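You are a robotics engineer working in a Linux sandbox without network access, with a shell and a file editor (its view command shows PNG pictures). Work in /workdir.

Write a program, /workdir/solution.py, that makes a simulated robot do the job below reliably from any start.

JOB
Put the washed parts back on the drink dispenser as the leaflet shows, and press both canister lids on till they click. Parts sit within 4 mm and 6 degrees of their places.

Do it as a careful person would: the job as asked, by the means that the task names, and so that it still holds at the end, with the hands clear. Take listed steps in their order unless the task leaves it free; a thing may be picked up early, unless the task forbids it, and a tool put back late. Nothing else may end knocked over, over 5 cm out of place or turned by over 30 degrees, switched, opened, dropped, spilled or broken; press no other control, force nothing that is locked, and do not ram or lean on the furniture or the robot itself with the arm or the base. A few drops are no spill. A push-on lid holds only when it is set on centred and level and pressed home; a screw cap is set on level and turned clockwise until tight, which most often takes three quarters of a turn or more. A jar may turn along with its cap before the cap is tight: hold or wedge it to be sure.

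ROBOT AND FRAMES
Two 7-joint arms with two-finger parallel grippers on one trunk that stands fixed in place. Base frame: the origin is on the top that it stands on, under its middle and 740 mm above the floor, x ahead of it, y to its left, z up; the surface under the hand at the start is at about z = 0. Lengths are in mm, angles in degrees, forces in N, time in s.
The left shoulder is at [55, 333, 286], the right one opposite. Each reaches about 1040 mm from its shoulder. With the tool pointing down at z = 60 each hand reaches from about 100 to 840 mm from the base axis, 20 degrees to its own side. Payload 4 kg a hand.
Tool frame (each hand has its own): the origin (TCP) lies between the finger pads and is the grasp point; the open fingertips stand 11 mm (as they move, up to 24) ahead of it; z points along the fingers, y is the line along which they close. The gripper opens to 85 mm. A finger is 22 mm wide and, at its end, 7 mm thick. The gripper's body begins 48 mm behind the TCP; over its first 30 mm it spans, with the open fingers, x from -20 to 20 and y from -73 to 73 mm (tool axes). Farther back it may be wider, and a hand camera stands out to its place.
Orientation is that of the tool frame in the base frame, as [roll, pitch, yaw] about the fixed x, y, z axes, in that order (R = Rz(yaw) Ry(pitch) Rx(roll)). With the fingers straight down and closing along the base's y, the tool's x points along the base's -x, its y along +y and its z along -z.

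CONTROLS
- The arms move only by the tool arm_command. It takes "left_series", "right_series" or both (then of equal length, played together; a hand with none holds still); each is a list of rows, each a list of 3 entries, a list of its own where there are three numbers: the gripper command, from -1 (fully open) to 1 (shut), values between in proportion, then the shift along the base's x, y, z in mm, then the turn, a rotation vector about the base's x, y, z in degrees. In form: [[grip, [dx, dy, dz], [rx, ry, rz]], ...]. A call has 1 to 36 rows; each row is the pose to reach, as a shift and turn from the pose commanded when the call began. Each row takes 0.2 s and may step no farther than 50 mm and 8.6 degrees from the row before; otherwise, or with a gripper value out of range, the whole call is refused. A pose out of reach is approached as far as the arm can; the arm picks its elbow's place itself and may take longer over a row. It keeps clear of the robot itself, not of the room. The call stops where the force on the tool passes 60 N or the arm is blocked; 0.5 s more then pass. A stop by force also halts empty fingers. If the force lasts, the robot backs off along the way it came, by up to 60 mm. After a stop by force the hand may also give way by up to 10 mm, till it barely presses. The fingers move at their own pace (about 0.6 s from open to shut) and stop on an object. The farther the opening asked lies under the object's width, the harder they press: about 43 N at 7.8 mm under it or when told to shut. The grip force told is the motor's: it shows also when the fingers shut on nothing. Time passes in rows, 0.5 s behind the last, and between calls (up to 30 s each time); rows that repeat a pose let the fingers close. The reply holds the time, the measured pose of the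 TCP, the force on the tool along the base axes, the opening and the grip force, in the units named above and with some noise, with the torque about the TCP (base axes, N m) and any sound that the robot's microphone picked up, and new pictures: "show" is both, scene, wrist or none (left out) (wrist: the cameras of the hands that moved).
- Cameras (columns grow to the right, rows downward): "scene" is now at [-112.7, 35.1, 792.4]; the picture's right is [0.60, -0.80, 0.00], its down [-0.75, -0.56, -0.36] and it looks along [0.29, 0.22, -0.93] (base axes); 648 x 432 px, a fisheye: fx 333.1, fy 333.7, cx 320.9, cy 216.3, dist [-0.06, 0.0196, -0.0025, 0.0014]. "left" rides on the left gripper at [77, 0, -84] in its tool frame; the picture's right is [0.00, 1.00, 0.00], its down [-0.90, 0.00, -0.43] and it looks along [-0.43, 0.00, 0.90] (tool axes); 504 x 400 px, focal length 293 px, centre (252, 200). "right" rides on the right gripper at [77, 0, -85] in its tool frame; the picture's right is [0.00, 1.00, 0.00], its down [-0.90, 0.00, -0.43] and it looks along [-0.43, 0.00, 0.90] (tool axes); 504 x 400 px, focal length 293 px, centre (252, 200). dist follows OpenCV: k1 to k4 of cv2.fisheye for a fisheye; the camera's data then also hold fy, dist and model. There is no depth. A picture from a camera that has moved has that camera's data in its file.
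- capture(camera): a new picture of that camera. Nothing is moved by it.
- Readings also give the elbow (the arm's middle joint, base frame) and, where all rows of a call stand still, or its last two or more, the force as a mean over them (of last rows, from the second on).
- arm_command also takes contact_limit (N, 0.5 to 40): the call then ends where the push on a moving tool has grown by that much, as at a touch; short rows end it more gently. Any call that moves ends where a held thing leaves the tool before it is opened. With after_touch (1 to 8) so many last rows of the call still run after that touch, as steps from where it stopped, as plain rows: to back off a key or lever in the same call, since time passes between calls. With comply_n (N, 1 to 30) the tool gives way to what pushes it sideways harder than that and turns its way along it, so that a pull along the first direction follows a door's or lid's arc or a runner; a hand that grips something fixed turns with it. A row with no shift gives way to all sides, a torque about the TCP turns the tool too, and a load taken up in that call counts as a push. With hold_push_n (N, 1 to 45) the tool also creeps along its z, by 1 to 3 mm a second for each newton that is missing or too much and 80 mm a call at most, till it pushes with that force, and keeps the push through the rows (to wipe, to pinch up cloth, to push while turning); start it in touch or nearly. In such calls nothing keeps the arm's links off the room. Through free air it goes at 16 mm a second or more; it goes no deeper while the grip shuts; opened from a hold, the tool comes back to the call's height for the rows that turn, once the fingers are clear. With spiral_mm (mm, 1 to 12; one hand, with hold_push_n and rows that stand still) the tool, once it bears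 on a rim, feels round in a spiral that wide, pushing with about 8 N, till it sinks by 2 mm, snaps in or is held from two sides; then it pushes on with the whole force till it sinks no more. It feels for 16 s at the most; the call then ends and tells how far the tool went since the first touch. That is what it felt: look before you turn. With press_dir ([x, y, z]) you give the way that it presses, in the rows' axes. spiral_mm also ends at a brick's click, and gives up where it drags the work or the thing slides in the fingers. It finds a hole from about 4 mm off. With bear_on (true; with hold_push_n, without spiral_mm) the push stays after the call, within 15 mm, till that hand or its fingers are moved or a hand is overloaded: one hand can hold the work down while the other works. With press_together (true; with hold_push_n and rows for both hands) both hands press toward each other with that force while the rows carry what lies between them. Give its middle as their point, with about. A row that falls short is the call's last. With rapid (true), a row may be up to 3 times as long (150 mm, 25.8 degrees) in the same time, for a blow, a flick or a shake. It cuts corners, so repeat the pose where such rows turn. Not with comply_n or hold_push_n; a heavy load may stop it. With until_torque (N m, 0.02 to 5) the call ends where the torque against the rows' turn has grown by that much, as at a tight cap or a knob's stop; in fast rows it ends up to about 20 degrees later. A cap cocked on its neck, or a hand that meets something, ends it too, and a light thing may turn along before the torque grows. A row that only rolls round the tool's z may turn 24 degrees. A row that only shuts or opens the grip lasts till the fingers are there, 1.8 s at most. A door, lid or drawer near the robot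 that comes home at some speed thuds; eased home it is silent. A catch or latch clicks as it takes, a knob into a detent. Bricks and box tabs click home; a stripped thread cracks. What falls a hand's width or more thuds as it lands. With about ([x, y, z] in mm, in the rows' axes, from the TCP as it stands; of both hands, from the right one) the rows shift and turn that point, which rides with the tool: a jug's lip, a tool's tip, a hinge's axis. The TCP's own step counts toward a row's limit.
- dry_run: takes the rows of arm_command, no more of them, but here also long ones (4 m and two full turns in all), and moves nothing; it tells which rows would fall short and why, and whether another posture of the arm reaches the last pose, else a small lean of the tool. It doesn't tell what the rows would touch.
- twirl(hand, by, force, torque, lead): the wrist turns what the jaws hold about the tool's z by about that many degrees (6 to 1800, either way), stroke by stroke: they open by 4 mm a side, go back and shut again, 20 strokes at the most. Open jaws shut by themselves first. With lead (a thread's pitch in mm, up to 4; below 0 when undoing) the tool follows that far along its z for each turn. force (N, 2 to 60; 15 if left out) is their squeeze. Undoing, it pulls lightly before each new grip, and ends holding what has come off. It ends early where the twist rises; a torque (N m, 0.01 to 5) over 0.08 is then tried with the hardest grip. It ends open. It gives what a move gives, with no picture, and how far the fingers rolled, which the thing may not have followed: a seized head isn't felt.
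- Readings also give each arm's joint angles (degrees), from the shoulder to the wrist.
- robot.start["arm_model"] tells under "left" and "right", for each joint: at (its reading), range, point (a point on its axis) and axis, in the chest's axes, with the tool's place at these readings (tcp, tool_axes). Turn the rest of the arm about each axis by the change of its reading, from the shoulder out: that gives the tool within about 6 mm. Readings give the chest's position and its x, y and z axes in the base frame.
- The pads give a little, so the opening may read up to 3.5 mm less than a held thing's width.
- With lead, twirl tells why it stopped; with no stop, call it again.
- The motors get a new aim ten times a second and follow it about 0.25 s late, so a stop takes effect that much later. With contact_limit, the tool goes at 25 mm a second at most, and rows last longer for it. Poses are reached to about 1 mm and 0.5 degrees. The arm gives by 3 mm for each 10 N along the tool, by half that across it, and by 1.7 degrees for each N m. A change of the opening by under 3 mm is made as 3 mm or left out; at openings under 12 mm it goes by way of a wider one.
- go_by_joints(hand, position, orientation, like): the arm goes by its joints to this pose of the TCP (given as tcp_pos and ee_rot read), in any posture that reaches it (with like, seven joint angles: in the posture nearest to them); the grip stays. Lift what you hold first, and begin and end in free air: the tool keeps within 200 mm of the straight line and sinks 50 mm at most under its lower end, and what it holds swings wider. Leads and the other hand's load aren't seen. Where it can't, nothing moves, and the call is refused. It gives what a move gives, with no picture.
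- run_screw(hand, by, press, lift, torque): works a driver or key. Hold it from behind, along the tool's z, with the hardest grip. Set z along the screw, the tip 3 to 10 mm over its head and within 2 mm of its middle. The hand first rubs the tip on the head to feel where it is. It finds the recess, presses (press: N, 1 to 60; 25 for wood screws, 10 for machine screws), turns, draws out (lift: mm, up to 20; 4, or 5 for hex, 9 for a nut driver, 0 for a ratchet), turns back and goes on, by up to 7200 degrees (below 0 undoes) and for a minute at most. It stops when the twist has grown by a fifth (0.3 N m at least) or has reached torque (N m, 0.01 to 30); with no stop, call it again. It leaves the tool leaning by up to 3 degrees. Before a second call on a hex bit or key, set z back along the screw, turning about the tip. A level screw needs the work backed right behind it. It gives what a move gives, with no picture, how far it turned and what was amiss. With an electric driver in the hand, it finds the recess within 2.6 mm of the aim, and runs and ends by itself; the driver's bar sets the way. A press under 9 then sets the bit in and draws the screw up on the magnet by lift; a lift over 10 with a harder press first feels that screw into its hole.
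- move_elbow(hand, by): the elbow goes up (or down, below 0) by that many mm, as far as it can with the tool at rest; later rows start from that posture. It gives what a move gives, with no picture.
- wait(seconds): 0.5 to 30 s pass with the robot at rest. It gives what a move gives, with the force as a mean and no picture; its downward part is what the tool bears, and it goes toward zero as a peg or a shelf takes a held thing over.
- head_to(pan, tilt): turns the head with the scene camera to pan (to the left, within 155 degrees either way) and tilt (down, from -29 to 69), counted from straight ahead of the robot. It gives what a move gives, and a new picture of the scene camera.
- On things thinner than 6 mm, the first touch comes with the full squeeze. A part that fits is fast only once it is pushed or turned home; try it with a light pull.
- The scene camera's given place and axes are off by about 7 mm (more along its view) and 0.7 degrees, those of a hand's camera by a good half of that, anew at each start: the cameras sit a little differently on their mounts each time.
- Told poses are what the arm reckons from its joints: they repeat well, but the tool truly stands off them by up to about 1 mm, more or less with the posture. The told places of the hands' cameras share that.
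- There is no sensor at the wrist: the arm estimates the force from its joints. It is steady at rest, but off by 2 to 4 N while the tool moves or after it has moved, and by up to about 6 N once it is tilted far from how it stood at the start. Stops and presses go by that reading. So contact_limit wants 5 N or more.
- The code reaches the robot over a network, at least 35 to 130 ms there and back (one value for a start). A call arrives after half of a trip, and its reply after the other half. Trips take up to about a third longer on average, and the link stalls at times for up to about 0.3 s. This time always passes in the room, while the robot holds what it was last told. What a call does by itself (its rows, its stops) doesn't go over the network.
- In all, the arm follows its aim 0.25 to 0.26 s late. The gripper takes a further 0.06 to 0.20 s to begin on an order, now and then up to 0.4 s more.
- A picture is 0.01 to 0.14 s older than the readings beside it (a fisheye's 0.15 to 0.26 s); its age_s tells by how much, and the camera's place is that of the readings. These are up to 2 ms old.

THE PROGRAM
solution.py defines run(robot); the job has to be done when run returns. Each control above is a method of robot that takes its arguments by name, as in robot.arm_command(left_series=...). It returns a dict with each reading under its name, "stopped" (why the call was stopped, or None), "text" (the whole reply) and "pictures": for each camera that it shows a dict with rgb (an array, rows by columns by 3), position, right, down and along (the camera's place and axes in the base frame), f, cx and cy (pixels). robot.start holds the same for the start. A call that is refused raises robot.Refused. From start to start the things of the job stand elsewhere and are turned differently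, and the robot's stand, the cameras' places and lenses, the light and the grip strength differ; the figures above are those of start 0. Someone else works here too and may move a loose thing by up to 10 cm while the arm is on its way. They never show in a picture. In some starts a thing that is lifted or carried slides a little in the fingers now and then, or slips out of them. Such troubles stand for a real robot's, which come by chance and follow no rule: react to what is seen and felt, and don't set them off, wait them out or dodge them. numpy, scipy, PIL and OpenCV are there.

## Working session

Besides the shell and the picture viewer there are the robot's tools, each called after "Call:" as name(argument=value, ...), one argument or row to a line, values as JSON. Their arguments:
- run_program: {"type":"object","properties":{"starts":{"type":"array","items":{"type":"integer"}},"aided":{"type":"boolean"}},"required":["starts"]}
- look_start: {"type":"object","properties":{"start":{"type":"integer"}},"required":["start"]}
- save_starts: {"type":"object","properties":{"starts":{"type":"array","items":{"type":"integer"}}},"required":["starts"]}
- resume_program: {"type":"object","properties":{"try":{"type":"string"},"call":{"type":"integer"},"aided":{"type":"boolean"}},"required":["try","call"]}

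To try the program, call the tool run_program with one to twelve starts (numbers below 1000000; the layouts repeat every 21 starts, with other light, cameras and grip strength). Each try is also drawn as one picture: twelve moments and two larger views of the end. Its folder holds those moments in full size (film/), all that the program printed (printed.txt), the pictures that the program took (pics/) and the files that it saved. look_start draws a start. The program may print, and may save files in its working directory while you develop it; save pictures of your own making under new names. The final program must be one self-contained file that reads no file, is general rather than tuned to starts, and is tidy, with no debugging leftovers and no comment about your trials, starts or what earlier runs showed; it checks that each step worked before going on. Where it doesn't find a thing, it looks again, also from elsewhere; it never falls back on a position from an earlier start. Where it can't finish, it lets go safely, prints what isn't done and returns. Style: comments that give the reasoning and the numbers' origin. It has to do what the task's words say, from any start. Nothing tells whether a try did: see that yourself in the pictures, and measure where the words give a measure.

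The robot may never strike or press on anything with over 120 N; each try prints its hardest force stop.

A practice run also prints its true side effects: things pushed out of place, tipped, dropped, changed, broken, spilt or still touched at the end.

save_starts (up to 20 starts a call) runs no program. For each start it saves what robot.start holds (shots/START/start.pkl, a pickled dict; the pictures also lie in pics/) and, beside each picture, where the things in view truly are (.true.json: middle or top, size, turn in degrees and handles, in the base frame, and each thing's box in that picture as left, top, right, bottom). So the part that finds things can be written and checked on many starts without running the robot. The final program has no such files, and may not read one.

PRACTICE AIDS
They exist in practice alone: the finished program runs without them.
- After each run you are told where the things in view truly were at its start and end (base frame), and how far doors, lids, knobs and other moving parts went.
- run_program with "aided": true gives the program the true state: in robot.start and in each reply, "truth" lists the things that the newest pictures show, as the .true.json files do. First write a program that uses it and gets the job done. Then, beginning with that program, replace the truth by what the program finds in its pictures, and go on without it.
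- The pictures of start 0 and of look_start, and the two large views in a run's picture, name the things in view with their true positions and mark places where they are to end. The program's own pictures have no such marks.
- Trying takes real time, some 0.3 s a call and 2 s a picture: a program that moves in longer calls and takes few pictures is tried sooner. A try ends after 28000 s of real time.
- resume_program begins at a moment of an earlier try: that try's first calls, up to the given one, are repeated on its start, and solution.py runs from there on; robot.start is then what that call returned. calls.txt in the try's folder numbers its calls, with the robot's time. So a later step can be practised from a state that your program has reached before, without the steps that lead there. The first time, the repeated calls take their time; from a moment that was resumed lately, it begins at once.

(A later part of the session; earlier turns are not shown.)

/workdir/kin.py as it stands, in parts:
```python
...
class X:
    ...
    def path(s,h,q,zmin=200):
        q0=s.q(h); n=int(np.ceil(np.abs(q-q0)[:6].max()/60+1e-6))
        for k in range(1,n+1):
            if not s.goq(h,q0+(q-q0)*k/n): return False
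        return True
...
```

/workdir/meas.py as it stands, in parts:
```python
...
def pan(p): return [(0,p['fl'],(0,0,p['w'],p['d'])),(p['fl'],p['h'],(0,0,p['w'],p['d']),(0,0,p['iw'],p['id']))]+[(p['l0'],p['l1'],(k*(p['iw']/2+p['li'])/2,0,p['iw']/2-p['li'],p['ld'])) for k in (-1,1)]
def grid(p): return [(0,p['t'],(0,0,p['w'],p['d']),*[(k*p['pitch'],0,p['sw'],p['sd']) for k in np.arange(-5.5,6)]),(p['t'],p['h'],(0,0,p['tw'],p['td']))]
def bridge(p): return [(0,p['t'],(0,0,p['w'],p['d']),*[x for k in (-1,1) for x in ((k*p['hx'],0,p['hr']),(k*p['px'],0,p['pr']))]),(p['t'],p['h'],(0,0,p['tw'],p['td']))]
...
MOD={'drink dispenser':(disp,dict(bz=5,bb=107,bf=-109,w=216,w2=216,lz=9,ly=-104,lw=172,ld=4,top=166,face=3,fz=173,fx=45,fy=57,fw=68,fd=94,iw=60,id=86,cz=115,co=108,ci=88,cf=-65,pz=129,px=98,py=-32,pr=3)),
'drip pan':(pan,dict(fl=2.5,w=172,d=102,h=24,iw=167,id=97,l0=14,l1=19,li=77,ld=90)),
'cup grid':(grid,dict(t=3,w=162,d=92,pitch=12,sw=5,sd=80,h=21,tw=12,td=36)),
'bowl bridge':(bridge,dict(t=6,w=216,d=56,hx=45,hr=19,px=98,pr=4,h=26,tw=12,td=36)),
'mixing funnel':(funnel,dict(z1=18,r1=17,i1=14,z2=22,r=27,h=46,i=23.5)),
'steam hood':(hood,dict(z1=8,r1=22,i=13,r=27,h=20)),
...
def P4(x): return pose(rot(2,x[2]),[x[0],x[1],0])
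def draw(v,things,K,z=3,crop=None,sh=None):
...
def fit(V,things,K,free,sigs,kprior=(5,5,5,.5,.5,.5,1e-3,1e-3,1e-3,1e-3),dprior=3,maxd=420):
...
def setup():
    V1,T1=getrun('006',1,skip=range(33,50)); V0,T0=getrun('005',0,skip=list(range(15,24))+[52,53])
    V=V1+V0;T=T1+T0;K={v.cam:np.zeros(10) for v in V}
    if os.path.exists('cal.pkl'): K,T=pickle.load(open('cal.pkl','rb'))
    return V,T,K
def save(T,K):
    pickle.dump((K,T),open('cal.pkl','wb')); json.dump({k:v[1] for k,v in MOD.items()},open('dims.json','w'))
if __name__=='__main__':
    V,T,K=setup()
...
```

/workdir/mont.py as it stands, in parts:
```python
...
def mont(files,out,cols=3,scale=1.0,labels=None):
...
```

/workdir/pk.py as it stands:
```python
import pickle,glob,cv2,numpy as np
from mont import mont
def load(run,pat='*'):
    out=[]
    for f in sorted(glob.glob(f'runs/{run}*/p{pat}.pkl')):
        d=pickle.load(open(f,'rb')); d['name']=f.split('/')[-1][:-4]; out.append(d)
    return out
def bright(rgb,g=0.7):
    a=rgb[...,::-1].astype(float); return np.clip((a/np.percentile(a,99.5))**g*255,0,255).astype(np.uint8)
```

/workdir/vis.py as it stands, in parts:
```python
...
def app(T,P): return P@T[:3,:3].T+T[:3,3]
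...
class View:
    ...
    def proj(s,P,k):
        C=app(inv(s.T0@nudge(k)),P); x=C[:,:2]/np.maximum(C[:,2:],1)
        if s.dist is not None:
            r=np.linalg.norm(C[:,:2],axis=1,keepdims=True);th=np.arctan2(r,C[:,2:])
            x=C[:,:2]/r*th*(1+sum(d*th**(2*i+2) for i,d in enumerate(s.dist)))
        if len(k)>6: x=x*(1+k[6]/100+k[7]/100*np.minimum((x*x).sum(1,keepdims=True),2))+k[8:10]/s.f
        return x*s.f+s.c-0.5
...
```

View /workdir/v/a.png

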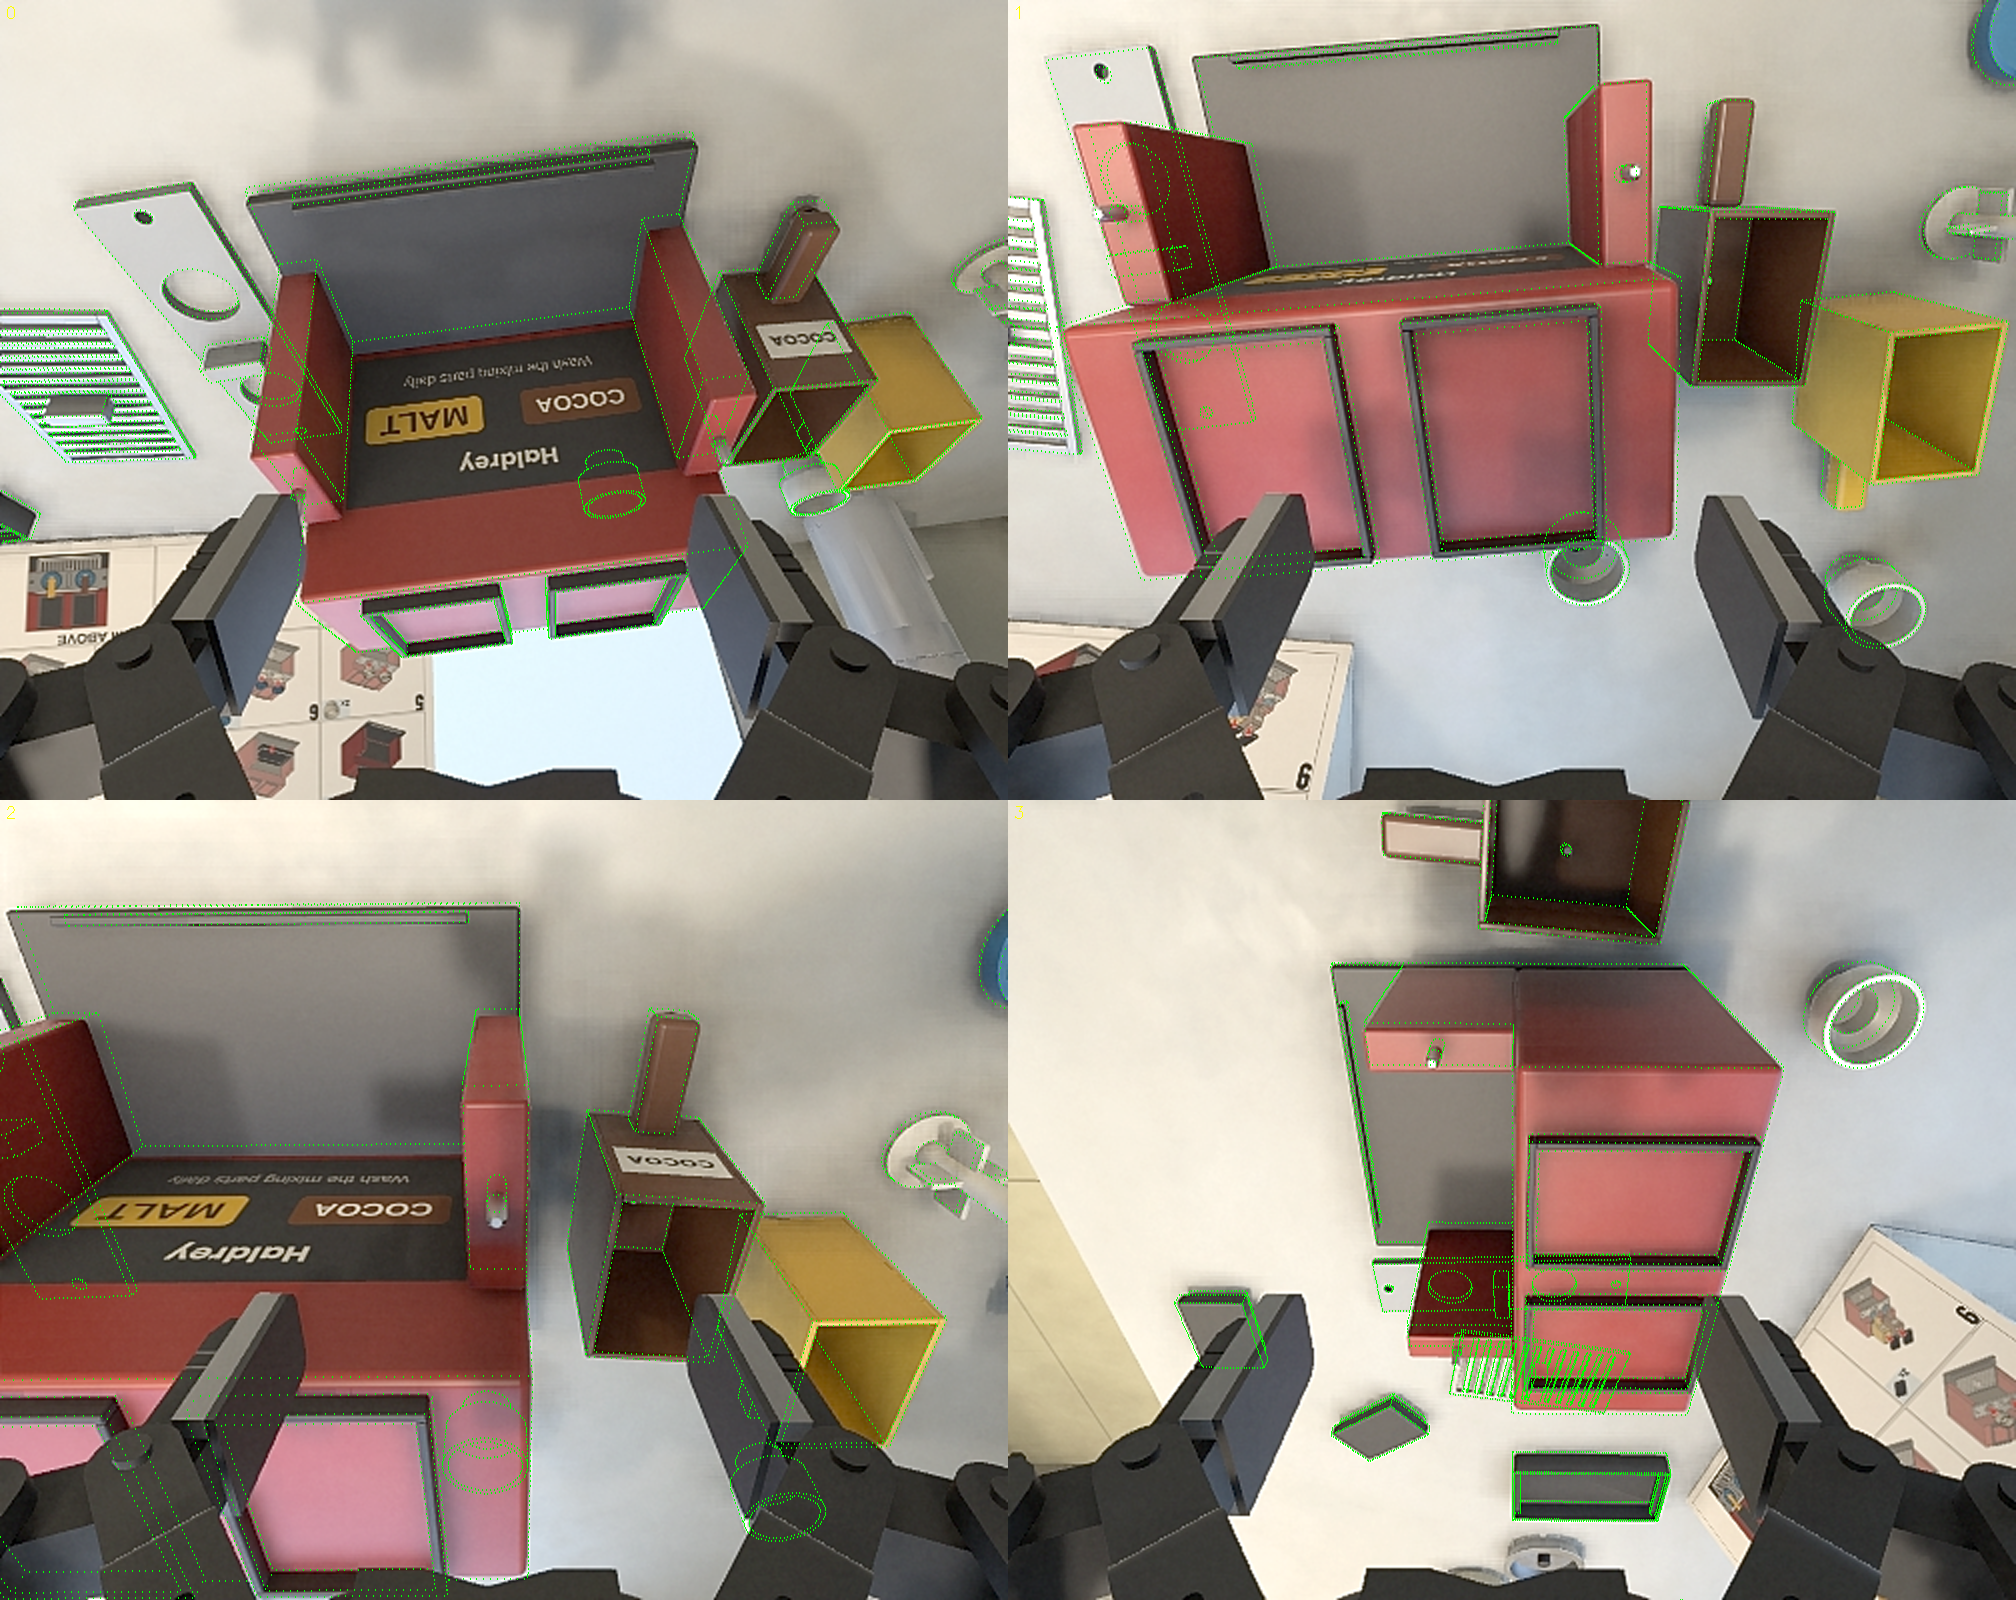

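```bash
cd /workdir; cat > /tmp/m2.py <<'E'
import sys; sys.path.insert(0,'/workdir')
from meas import *
V,T,K=setup()
MOD['drink dispenser'][1].update(bz=10,lz=14,cz=120,pz=136,fy=55,fd=96,id=88,fw=70,iw=62,top=165)
free={k:list(v[1]) for k,v in MOD.items()}
free['cup grid']=['w','d','tw','td']
fit(V,T,K,free,[4,4,3,3,3,2,2,2,1.5,1.5,1.5,1.2,1.2],dprior=.5)
save(T,K)
N={v.name[:7]:v for v in V}
def c(n,x=252,y=200,w=100,h=80,z=5):
    im=draw(N[n],T,K,z); return im[(y-h)*z:(y+h)*z,(x-w)*z:(x+w)*z]
mont([c('005p006',w=125,h=100,z=4),c('005p014',x=380,y=170,w=125,h=100,z=4),c('005p020',) if 0 else c('005p005',y=150,w=125,h=100,z=4),c('005p041',y=260,w=125,h=100,z=4)],'v/a.png',2,1)
E
time python3 /tmp/m2.py
```

```text
{'drink dispenser': 0.43, 'bowl bridge': 0.34, 'canister': 0.38, 'cup grid': 0.83, 'steam hood': 0.45, 'powder rotor': 0.37, 'canister lid': 0.4, 'mixing funnel': 0.37, 'drip pan': 0.7}
005left [ 0.72 -2.64 -0.61  0.25 -0.35  0.22 -0.    0.   -0.    0.  ]
005right [-3.59 -7.76 -2.31 -0.22  0.14 -0.36  0.    0.    0.    0.  ]
006left [-5.34  1.04  0.01  0.4   0.34 -0.03  0.   -0.    0.    0.  ]
006right [ 2.04  0.67 -8.61  0.27 -0.16 -0.19 -0.   -0.    0.    0.  ]
drink dispenser {'bz': 13.7, 'bb': 105.7, 'bf': -107.5, 'w': 214.0, 'w2': 214.0, 'lz': 14.5, 'ly': -105.6, 'lw': 172.6, 'ld': 3.9, 'top': 165.7, 'face': 3.9, 'fz': 172.9, 'fx': 45.0, 'fy': 54.1, 'fw': 67.0, 'fd': 96.0, 'iw': 60.8, 'id': 90.5, 'cz': 124.5, 'co': 107.6, 'ci': 88.5, 'cf': -63.8, 'pz': 139.3, 'px': 97.9, 'py': -32.4, 'pr': 1.8}
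drip pan {'fl': 0.4, 'w': 169.0, 'd': 100.3, 'h': 23.7, 'iw': 169.2, 'id': 97.1, 'l0': 14.6, 'l1': 14.6, 'li': 77.5, 'ld': 94.6}
cup grid {'t': 3, 'w': 156.8, 'd': 91.2, 'pitch': 12, 'sw': 5, 'sd': 80, 'h': 21, 'tw': 11.4, 'td': 35.2}
bowl bridge {'t': 7.8, 'w': 215.6, 'd': 55.5, 'hx': 45.0, 'hr': 19.4, 'px': 98.3, 'pr': 3.5, 'h': 24.8, 'tw': 10.9, 'td': 34.5}
mixing funnel {'z1': 22.5, 'r1': 16.1, 'i1': 12.9, 'z2': 25.1, 'r': 27.1, 'h': 45.6, 'i': 23.9}
steam hood {'z1': 7.5, 'r1': 23.9, 'i': 12.7, 'r': 26.9, 'h': 17.9}
powder rotor {'z1': 4.4, 'r1': 20.8, 'h': 71.7, 'r': 6.0, 'p0': 18.2, 'p1': 39.2, 'pw': 39.4, 'pt': 2.6}
canister {'fl': 5.4, 'w': 57.5, 'd': 83.5, 'h': 89.4, 'iw': 52.0, 'id': 78.2, 's0': 15.3, 's1': 30.0, 'se': 94.9, 'sw': 18.9, 'pz': 16.8, 'py': 0.1, 'pr': 1.6}
canister lid {'z1': 8.0, 'iw': 43.6, 'id': 72.2, 'h': 18.4, 'w': 56.5, 'd': 81.9}
real	0m32.961s
user	0m42.754s
sys	0m0.383s
```

View /workdir/v/a.png

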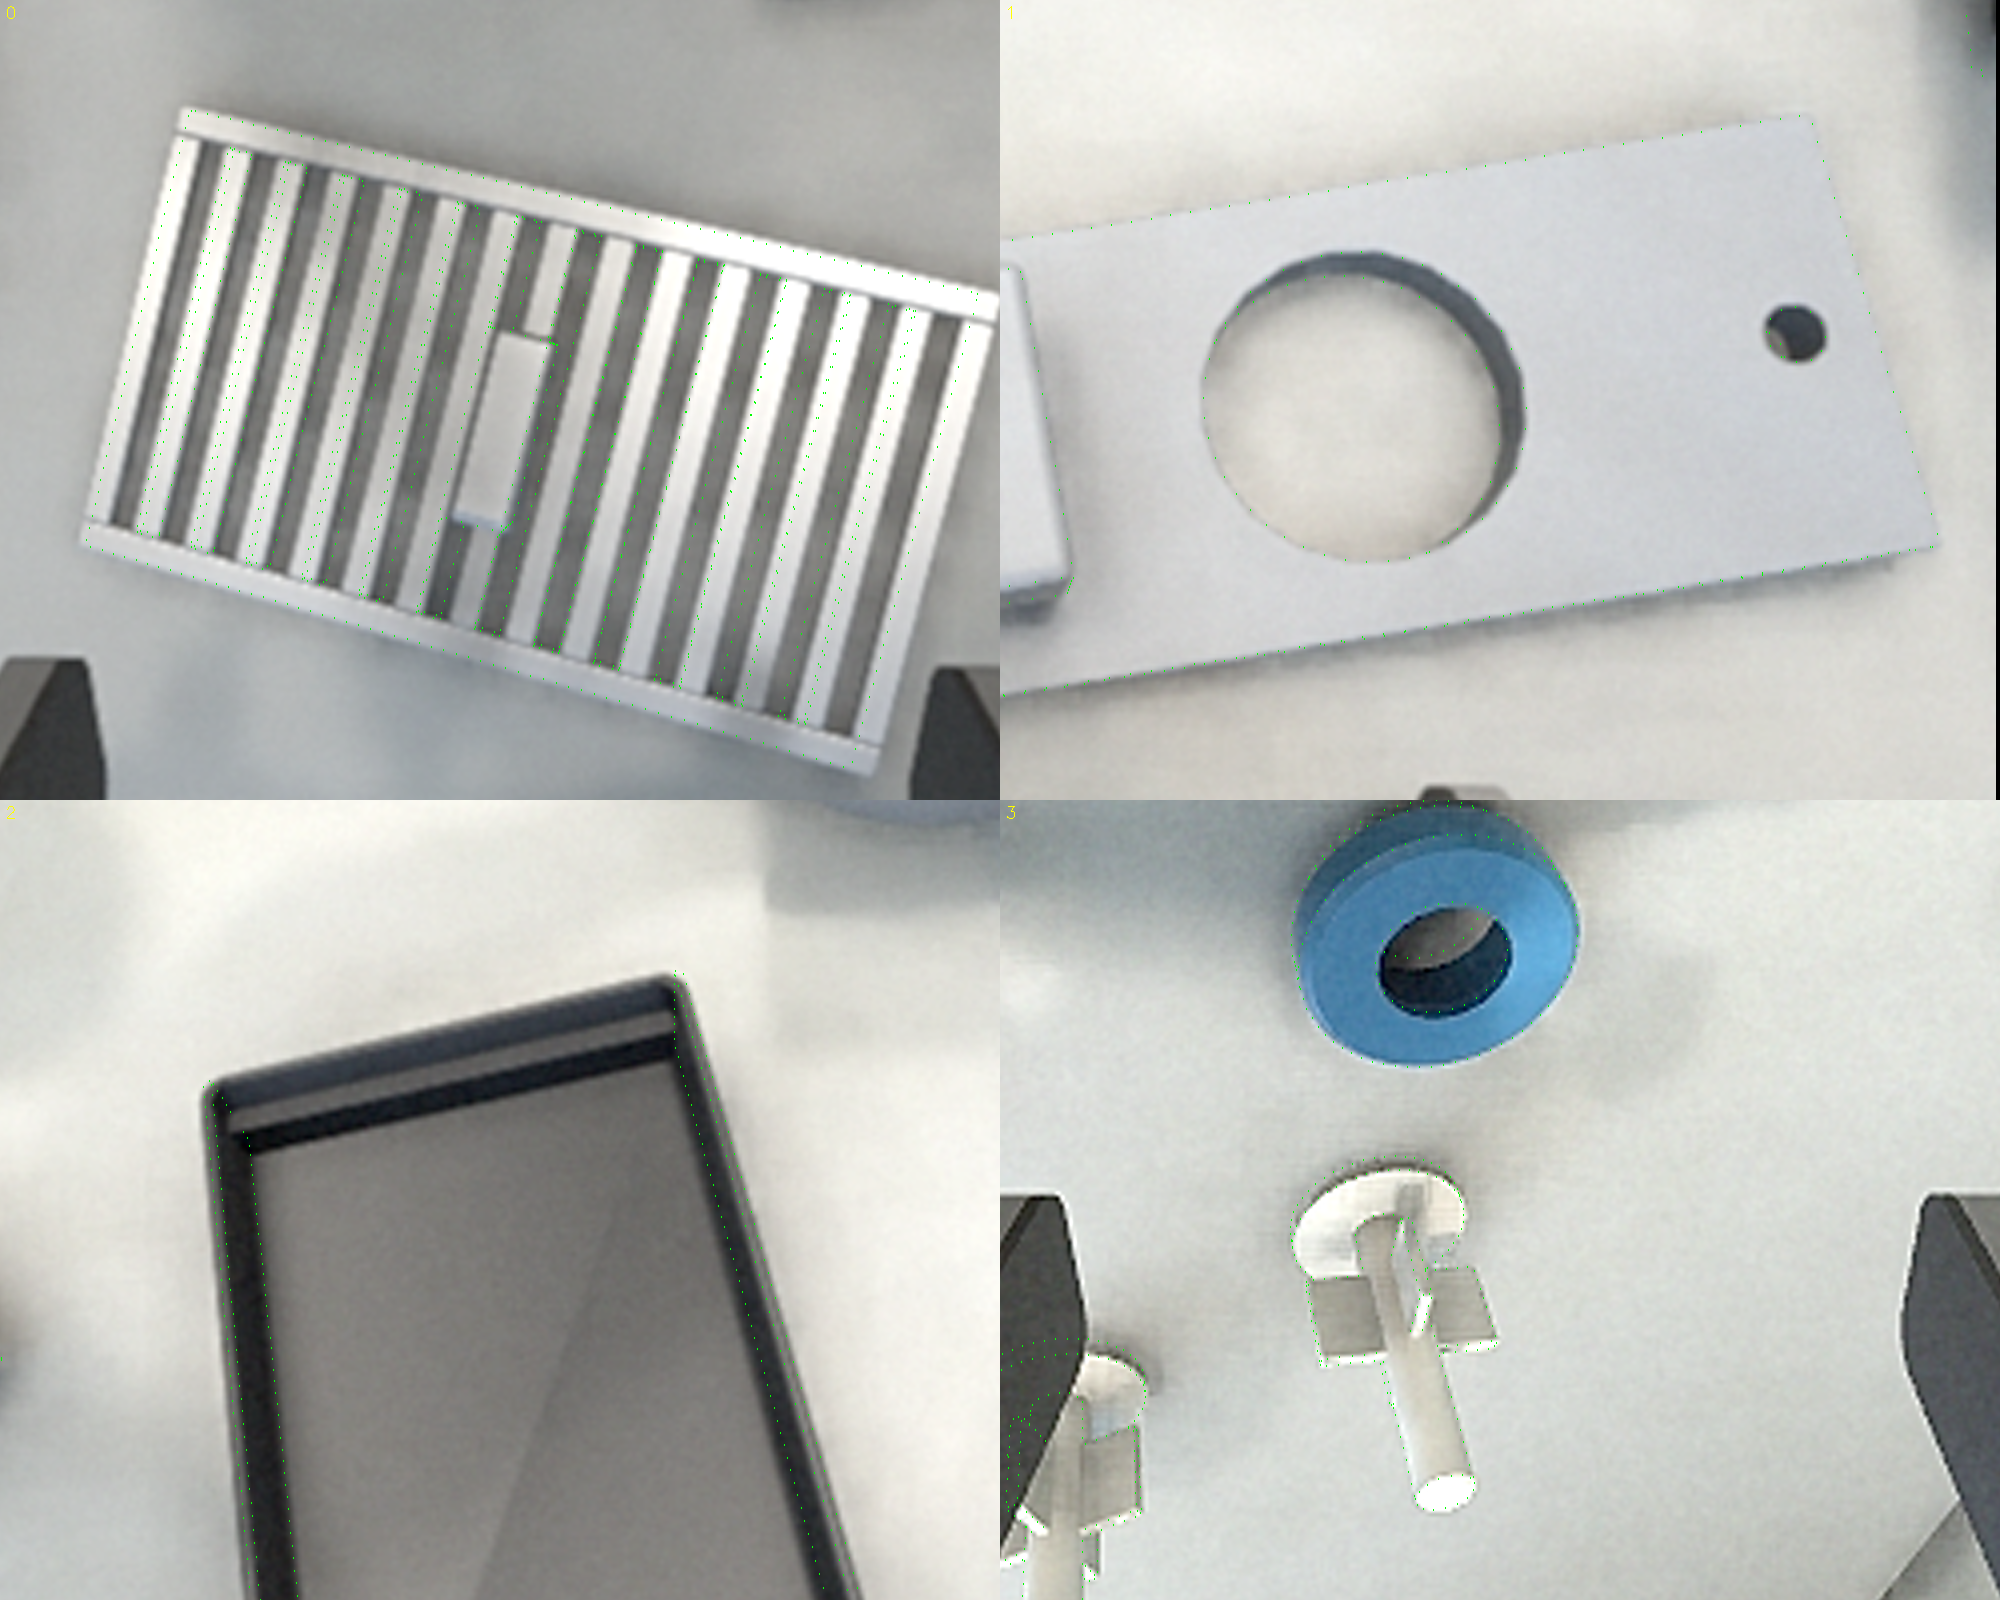

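```bash
cd /workdir; sed -i 's/np.arange(-5.5,6)/np.arange(-6.5,7)/' meas.py; cat > /tmp/m2.py <<'E'
import sys; sys.path.insert(0,'/workdir')
from meas import *
V,T,K=setup()
for t in T:
    if t['kind']=='cup grid': t['x']=t['x0'].copy()
MOD['drink dispenser'][1].update(lz=18)
MOD['cup grid'][1].update(w=162,d=92,pitch=156/14,sw=5.1,sd=80)
MOD['drip pan'][1].update(fl=2.5,w=171,d=101,h=23.5,iw=167,id=97,l0=2.5,l1=15,li=77,ld=94)
free={k:list(v[1]) for k,v in MOD.items()}
free['drip pan']=['w','d','h','l1','li','fl']
fit(V,T,K,free,[2,2,1.5,1.5,1.5,1.2,1.2,1,1,1],dprior=.3)
save(T,K)
N={v.name[:7]:v for v in V}
def c(n,x=252,y=200,w=125,h=100,z=4):
    im=draw(N[n],T,K,z); return im[(y-h)*z:(y+h)*z,(x-w)*z:(x+w)*z]
mont([c('006p007',x=375,y=180),c('006p012',x=220,y=130),c('006p010',x=250,y=100),c('006p026',y=180)],'v/a.png',2,1)
fit(V,T,K,{},[1.2,1,1,1],kprior=(5,5,5,.5,.5,.5,2,2,3,3))
for t in T: print(t['kind'],t['x']-t['x0'])
E
time python3 /tmp/m2.py
```

```text
{'drink dispenser': 0.42, 'bowl bridge': 0.33, 'canister': 0.37, 'cup grid': 0.7, 'steam hood': 0.43, 'powder rotor': 0.36, 'canister lid': 0.4, 'mixing funnel': 0.32, 'drip pan': 0.72}
005left [ 0.75 -2.74 -0.57  0.26 -0.34  0.23 -0.    0.   -0.    0.  ]
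005right [-3.18 -8.19 -1.86 -0.1   0.3  -0.35  0.    0.   -0.    0.  ]
006left [-5.32  1.01  0.03  0.39  0.34 -0.02  0.   -0.    0.    0.  ]
006right [ 2.01  0.68 -8.56  0.27 -0.16 -0.19 -0.   -0.    0.    0.  ]
drink dispenser {'bz': 13.7, 'bb': 105.7, 'bf': -107.5, 'w': 214.0, 'w2': 213.7, 'lz': 14.7, 'ly': -105.6, 'lw': 172.5, 'ld': 3.8, 'top': 165.7, 'face': 3.8, 'fz': 172.9, 'fx': 45.0, 'fy': 54.0, 'fw': 67.0, 'fd': 96.0, 'iw': 60.8, 'id': 90.5, 'cz': 124.5, 'co': 107.6, 'ci': 88.4, 'cf': -63.8, 'pz': 139.3, 'px': 97.9, 'py': -32.5, 'pr': 1.7}
drip pan {'fl': 1.7, 'w': 169.8, 'd': 100.6, 'h': 23.6, 'iw': 167, 'id': 97, 'l0': 2.5, 'l1': 14.1, 'li': 78.1, 'ld': 94}
cup grid {'t': 1.4, 'w': 161.6, 'd': 91.2, 'pitch': 11.3, 'sw': 3.2, 'sd': 80.4, 'h': 20.0, 'tw': 13.9, 'td': 34.9}
bowl bridge {'t': 7.6, 'w': 215.3, 'd': 55.5, 'hx': 44.9, 'hr': 19.4, 'px': 98.2, 'pr': 3.5, 'h': 24.8, 'tw': 10.9, 'td': 34.4}
mixing funnel {'z1': 22.7, 'r1': 16.1, 'i1': 12.9, 'z2': 26.6, 'r': 27.1, 'h': 45.6, 'i': 23.9}
steam hood {'z1': 7.5, 'r1': 24.0, 'i': 12.7, 'r': 26.9, 'h': 17.8}
powder rotor {'z1': 4.5, 'r1': 20.9, 'h': 71.7, 'r': 6.0, 'p0': 18.2, 'p1': 39.2, 'pw': 39.4, 'pt': 2.6}
canister {'fl': 5.4, 'w': 57.5, 'd': 83.5, 'h': 89.4, 'iw': 52.0, 'id': 78.2, 's0': 15.4, 's1': 30.0, 'se': 94.9, 'sw': 18.9, 'pz': 16.8, 'py': 0.1, 'pr': 1.6}
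canister lid {'z1': 7.9, 'iw': 43.5, 'id': 72.5, 'h': 18.5, 'w': 56.5, 'd': 81.6}
{'drink dispenser': 0.42, 'bowl bridge': 0.33, 'canister': 0.37, 'cup grid': 0.63, 'steam hood': 0.42, 'powder rotor': 0.35, 'canister lid': 0.39, 'mixing funnel': 0.31, 'drip pan': 0.69}
005left [ 0.53 -2.75 -0.42  0.27 -0.38  0.22 -0.14  0.21 -0.4  -0.09]
005right [-3.41 -8.15 -2.89 -0.07  0.19 -0.28  0.49  0.14 -1.48 -0.03]
006left [-5.23  1.03  0.02  0.33  0.38 -0.    0.08 -0.19  0.36  0.29]
006right [ 2.1   0.75 -8.36  0.2  -0.1  -0.19 -0.07 -0.06  0.42  0.45]
drip pan [0. 0. 0.]
cup grid [-0.66  1.83 -0.45]
bowl bridge [-0.58  0.76 -0.18]
mixing funnel [-1.9   1.01 -0.  ]
steam hood [-0.73  0.35  0.  ]
canister [-1.12  0.88 -0.29]
powder rotor [-1.57  0.    0.52]
mixing funnel [-1.6   0.43 -0.  ]
steam hood [0. 0. 0.]
canister [-1.92  0.74 -0.14]
powder rotor [0. 0. 0.]
canister lid [-0.29 -0.04  0.47]
canister lid [-0.7  -0.11 -0.08]
drink dispenser [-0.59 -0.23 -0.04]
drip pan [-2.78 -0.27  0.39]
cup grid [-1.54  1.53 -0.02]
bowl bridge [-2.29 -1.35  0.28]
mixing funnel [-0.66 -2.36  0.  ]
steam hood [-1.76 -2.27 -0.  ]
canister [-0.69 -1.93 -0.33]
powder rotor [-1.43 -2.22 -0.42]
mixing funnel [-1.67 -1.79  0.01]
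steam hood [-0.96 -1.6   0.  ]
canister [-1.09 -1.69  0.42]
powder rotor [-1.12 -2.23 -0.26]
canister lid [-1.51 -0.82 -0.13]
canister lid [-2.28 -0.09 -0.09]
drink dispenser [-1.4  -1.88  0.01]
real	0m32.399s
user	0m39.404s
sys	0m0.411s
```

View /workdir/v/a.png

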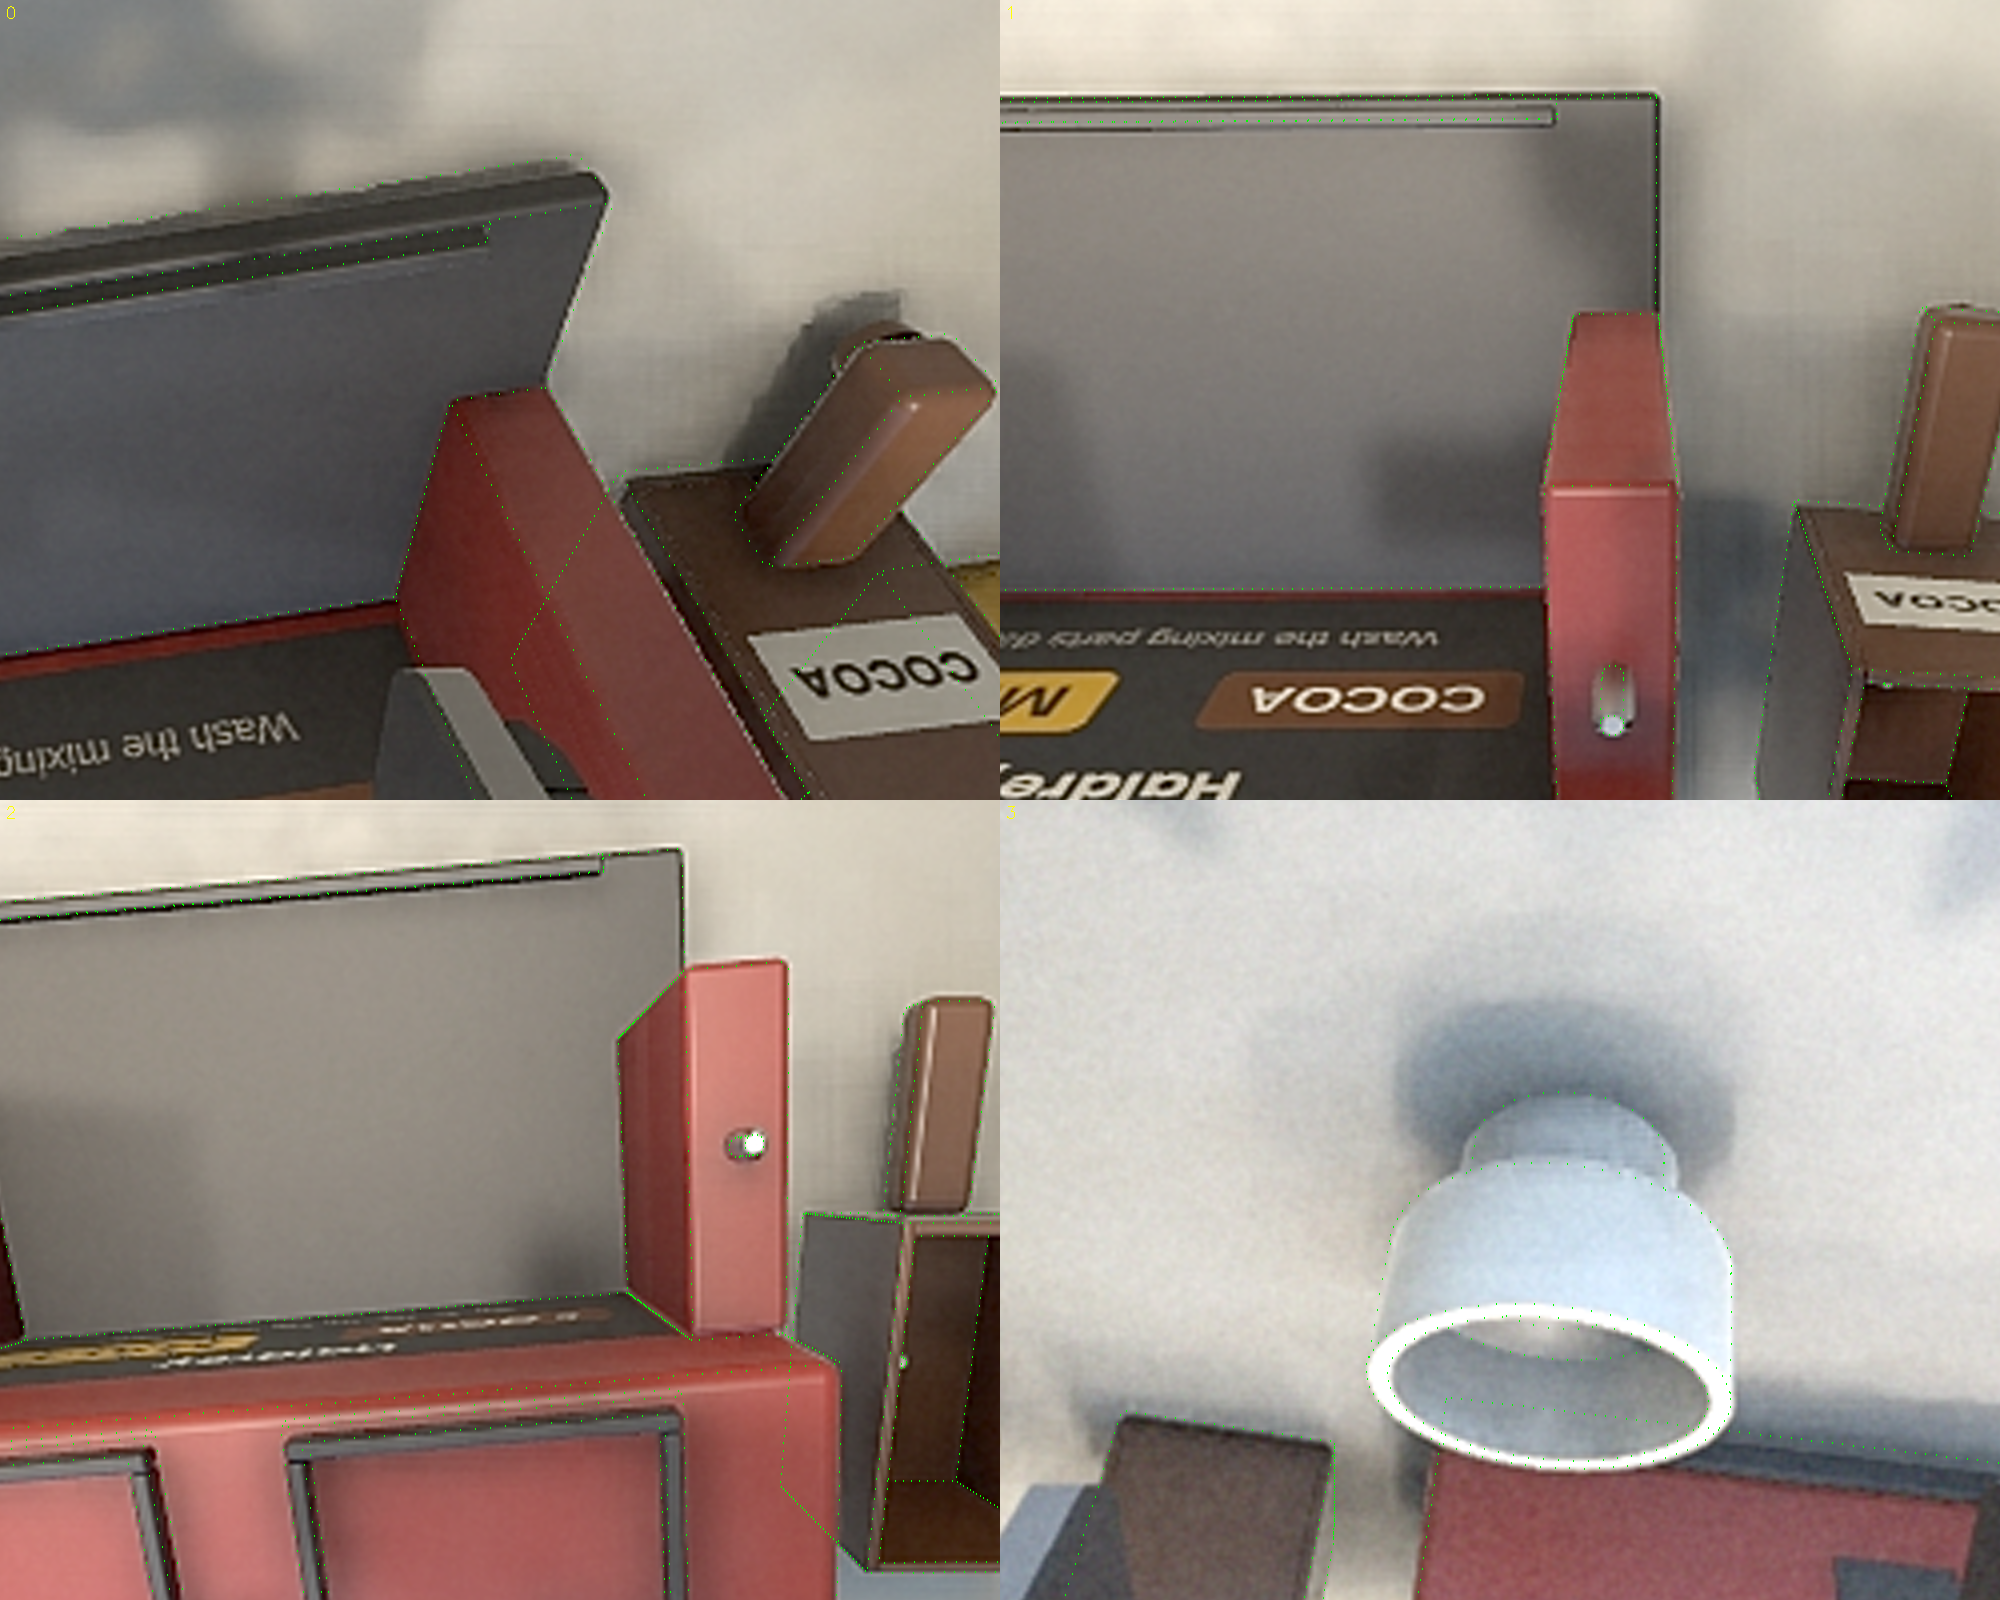

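```bash
cd /workdir; cat > /tmp/m3.py <<'E'
import sys; sys.path.insert(0,'/workdir')
from meas import *
V,T,K=setup()
N={v.name[:7]:v for v in V}
def ortho(names,t,z,x0,x1,y0,y1,s=8,plane='z'):
    xs=np.arange(x0,x1,1/s);ys=np.arange(y1,y0,-1/s);X,Y=np.meshgrid(xs,ys)
    P=np.c_[X.ravel(),Y.ravel(),X.ravel()*0+z]
    if plane=='y': P=P[:,[0,2,1]]
    if plane=='x': P=P[:,[2,0,1]]
    W=app(P4(t['x']),P)
    im=np.mean([cv2.remap(bright(N[n].rgb,0.6),*N[n].proj(W,K[N[n].cam]).reshape(X.shape+(2,)).astype(np.float32).transpose(2,0,1),cv2.INTER_CUBIC) for n in names],0).astype(np.uint8)
    for x in range(int(np.ceil(x0/5))*5,int(x1),5):
        u=int((x-x0)*s); cv2.line(im,(u,0),(u,8),(0,255,0))
        if x%10==0: cv2.putText(im,str(x),(u-10,22),0,.4,(0,255,0)); im[::8,u]=(0,255,0)
    for y in range(int(np.ceil(y0/5))*5+5,int(y1),5):
        u=int((y1-y)*s); cv2.line(im,(0,u),(8,u),(0,255,0))
        if y%10==0: cv2.putText(im,str(y),(10,u+4),0,.4,(0,255,0)); im[u,::8]=(0,255,0)
    return im
if __name__=='__main__':
  D=[t for t in T if t['kind']=='drink dispenser'][0]
  mont([ortho(['006p010','006p011','006p015','006p016','006p002'],D,173,0,115,-5,115),ortho(['006p010','006p011','006p015','006p016','006p002'],D,166,0,115,-5,115),ortho(['006p012','006p010','006p007','006p002'],D,18,-115,0,-115,5),ortho(['006p005','006p004','006p007'],D,-108,-115,0,-20,100,plane='y')],'v/a.png',2,1)
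E
time python3 /tmp/m3.py
```

```text
real	0m2.699s
user	0m3.614s
sys	0m0.631s
```

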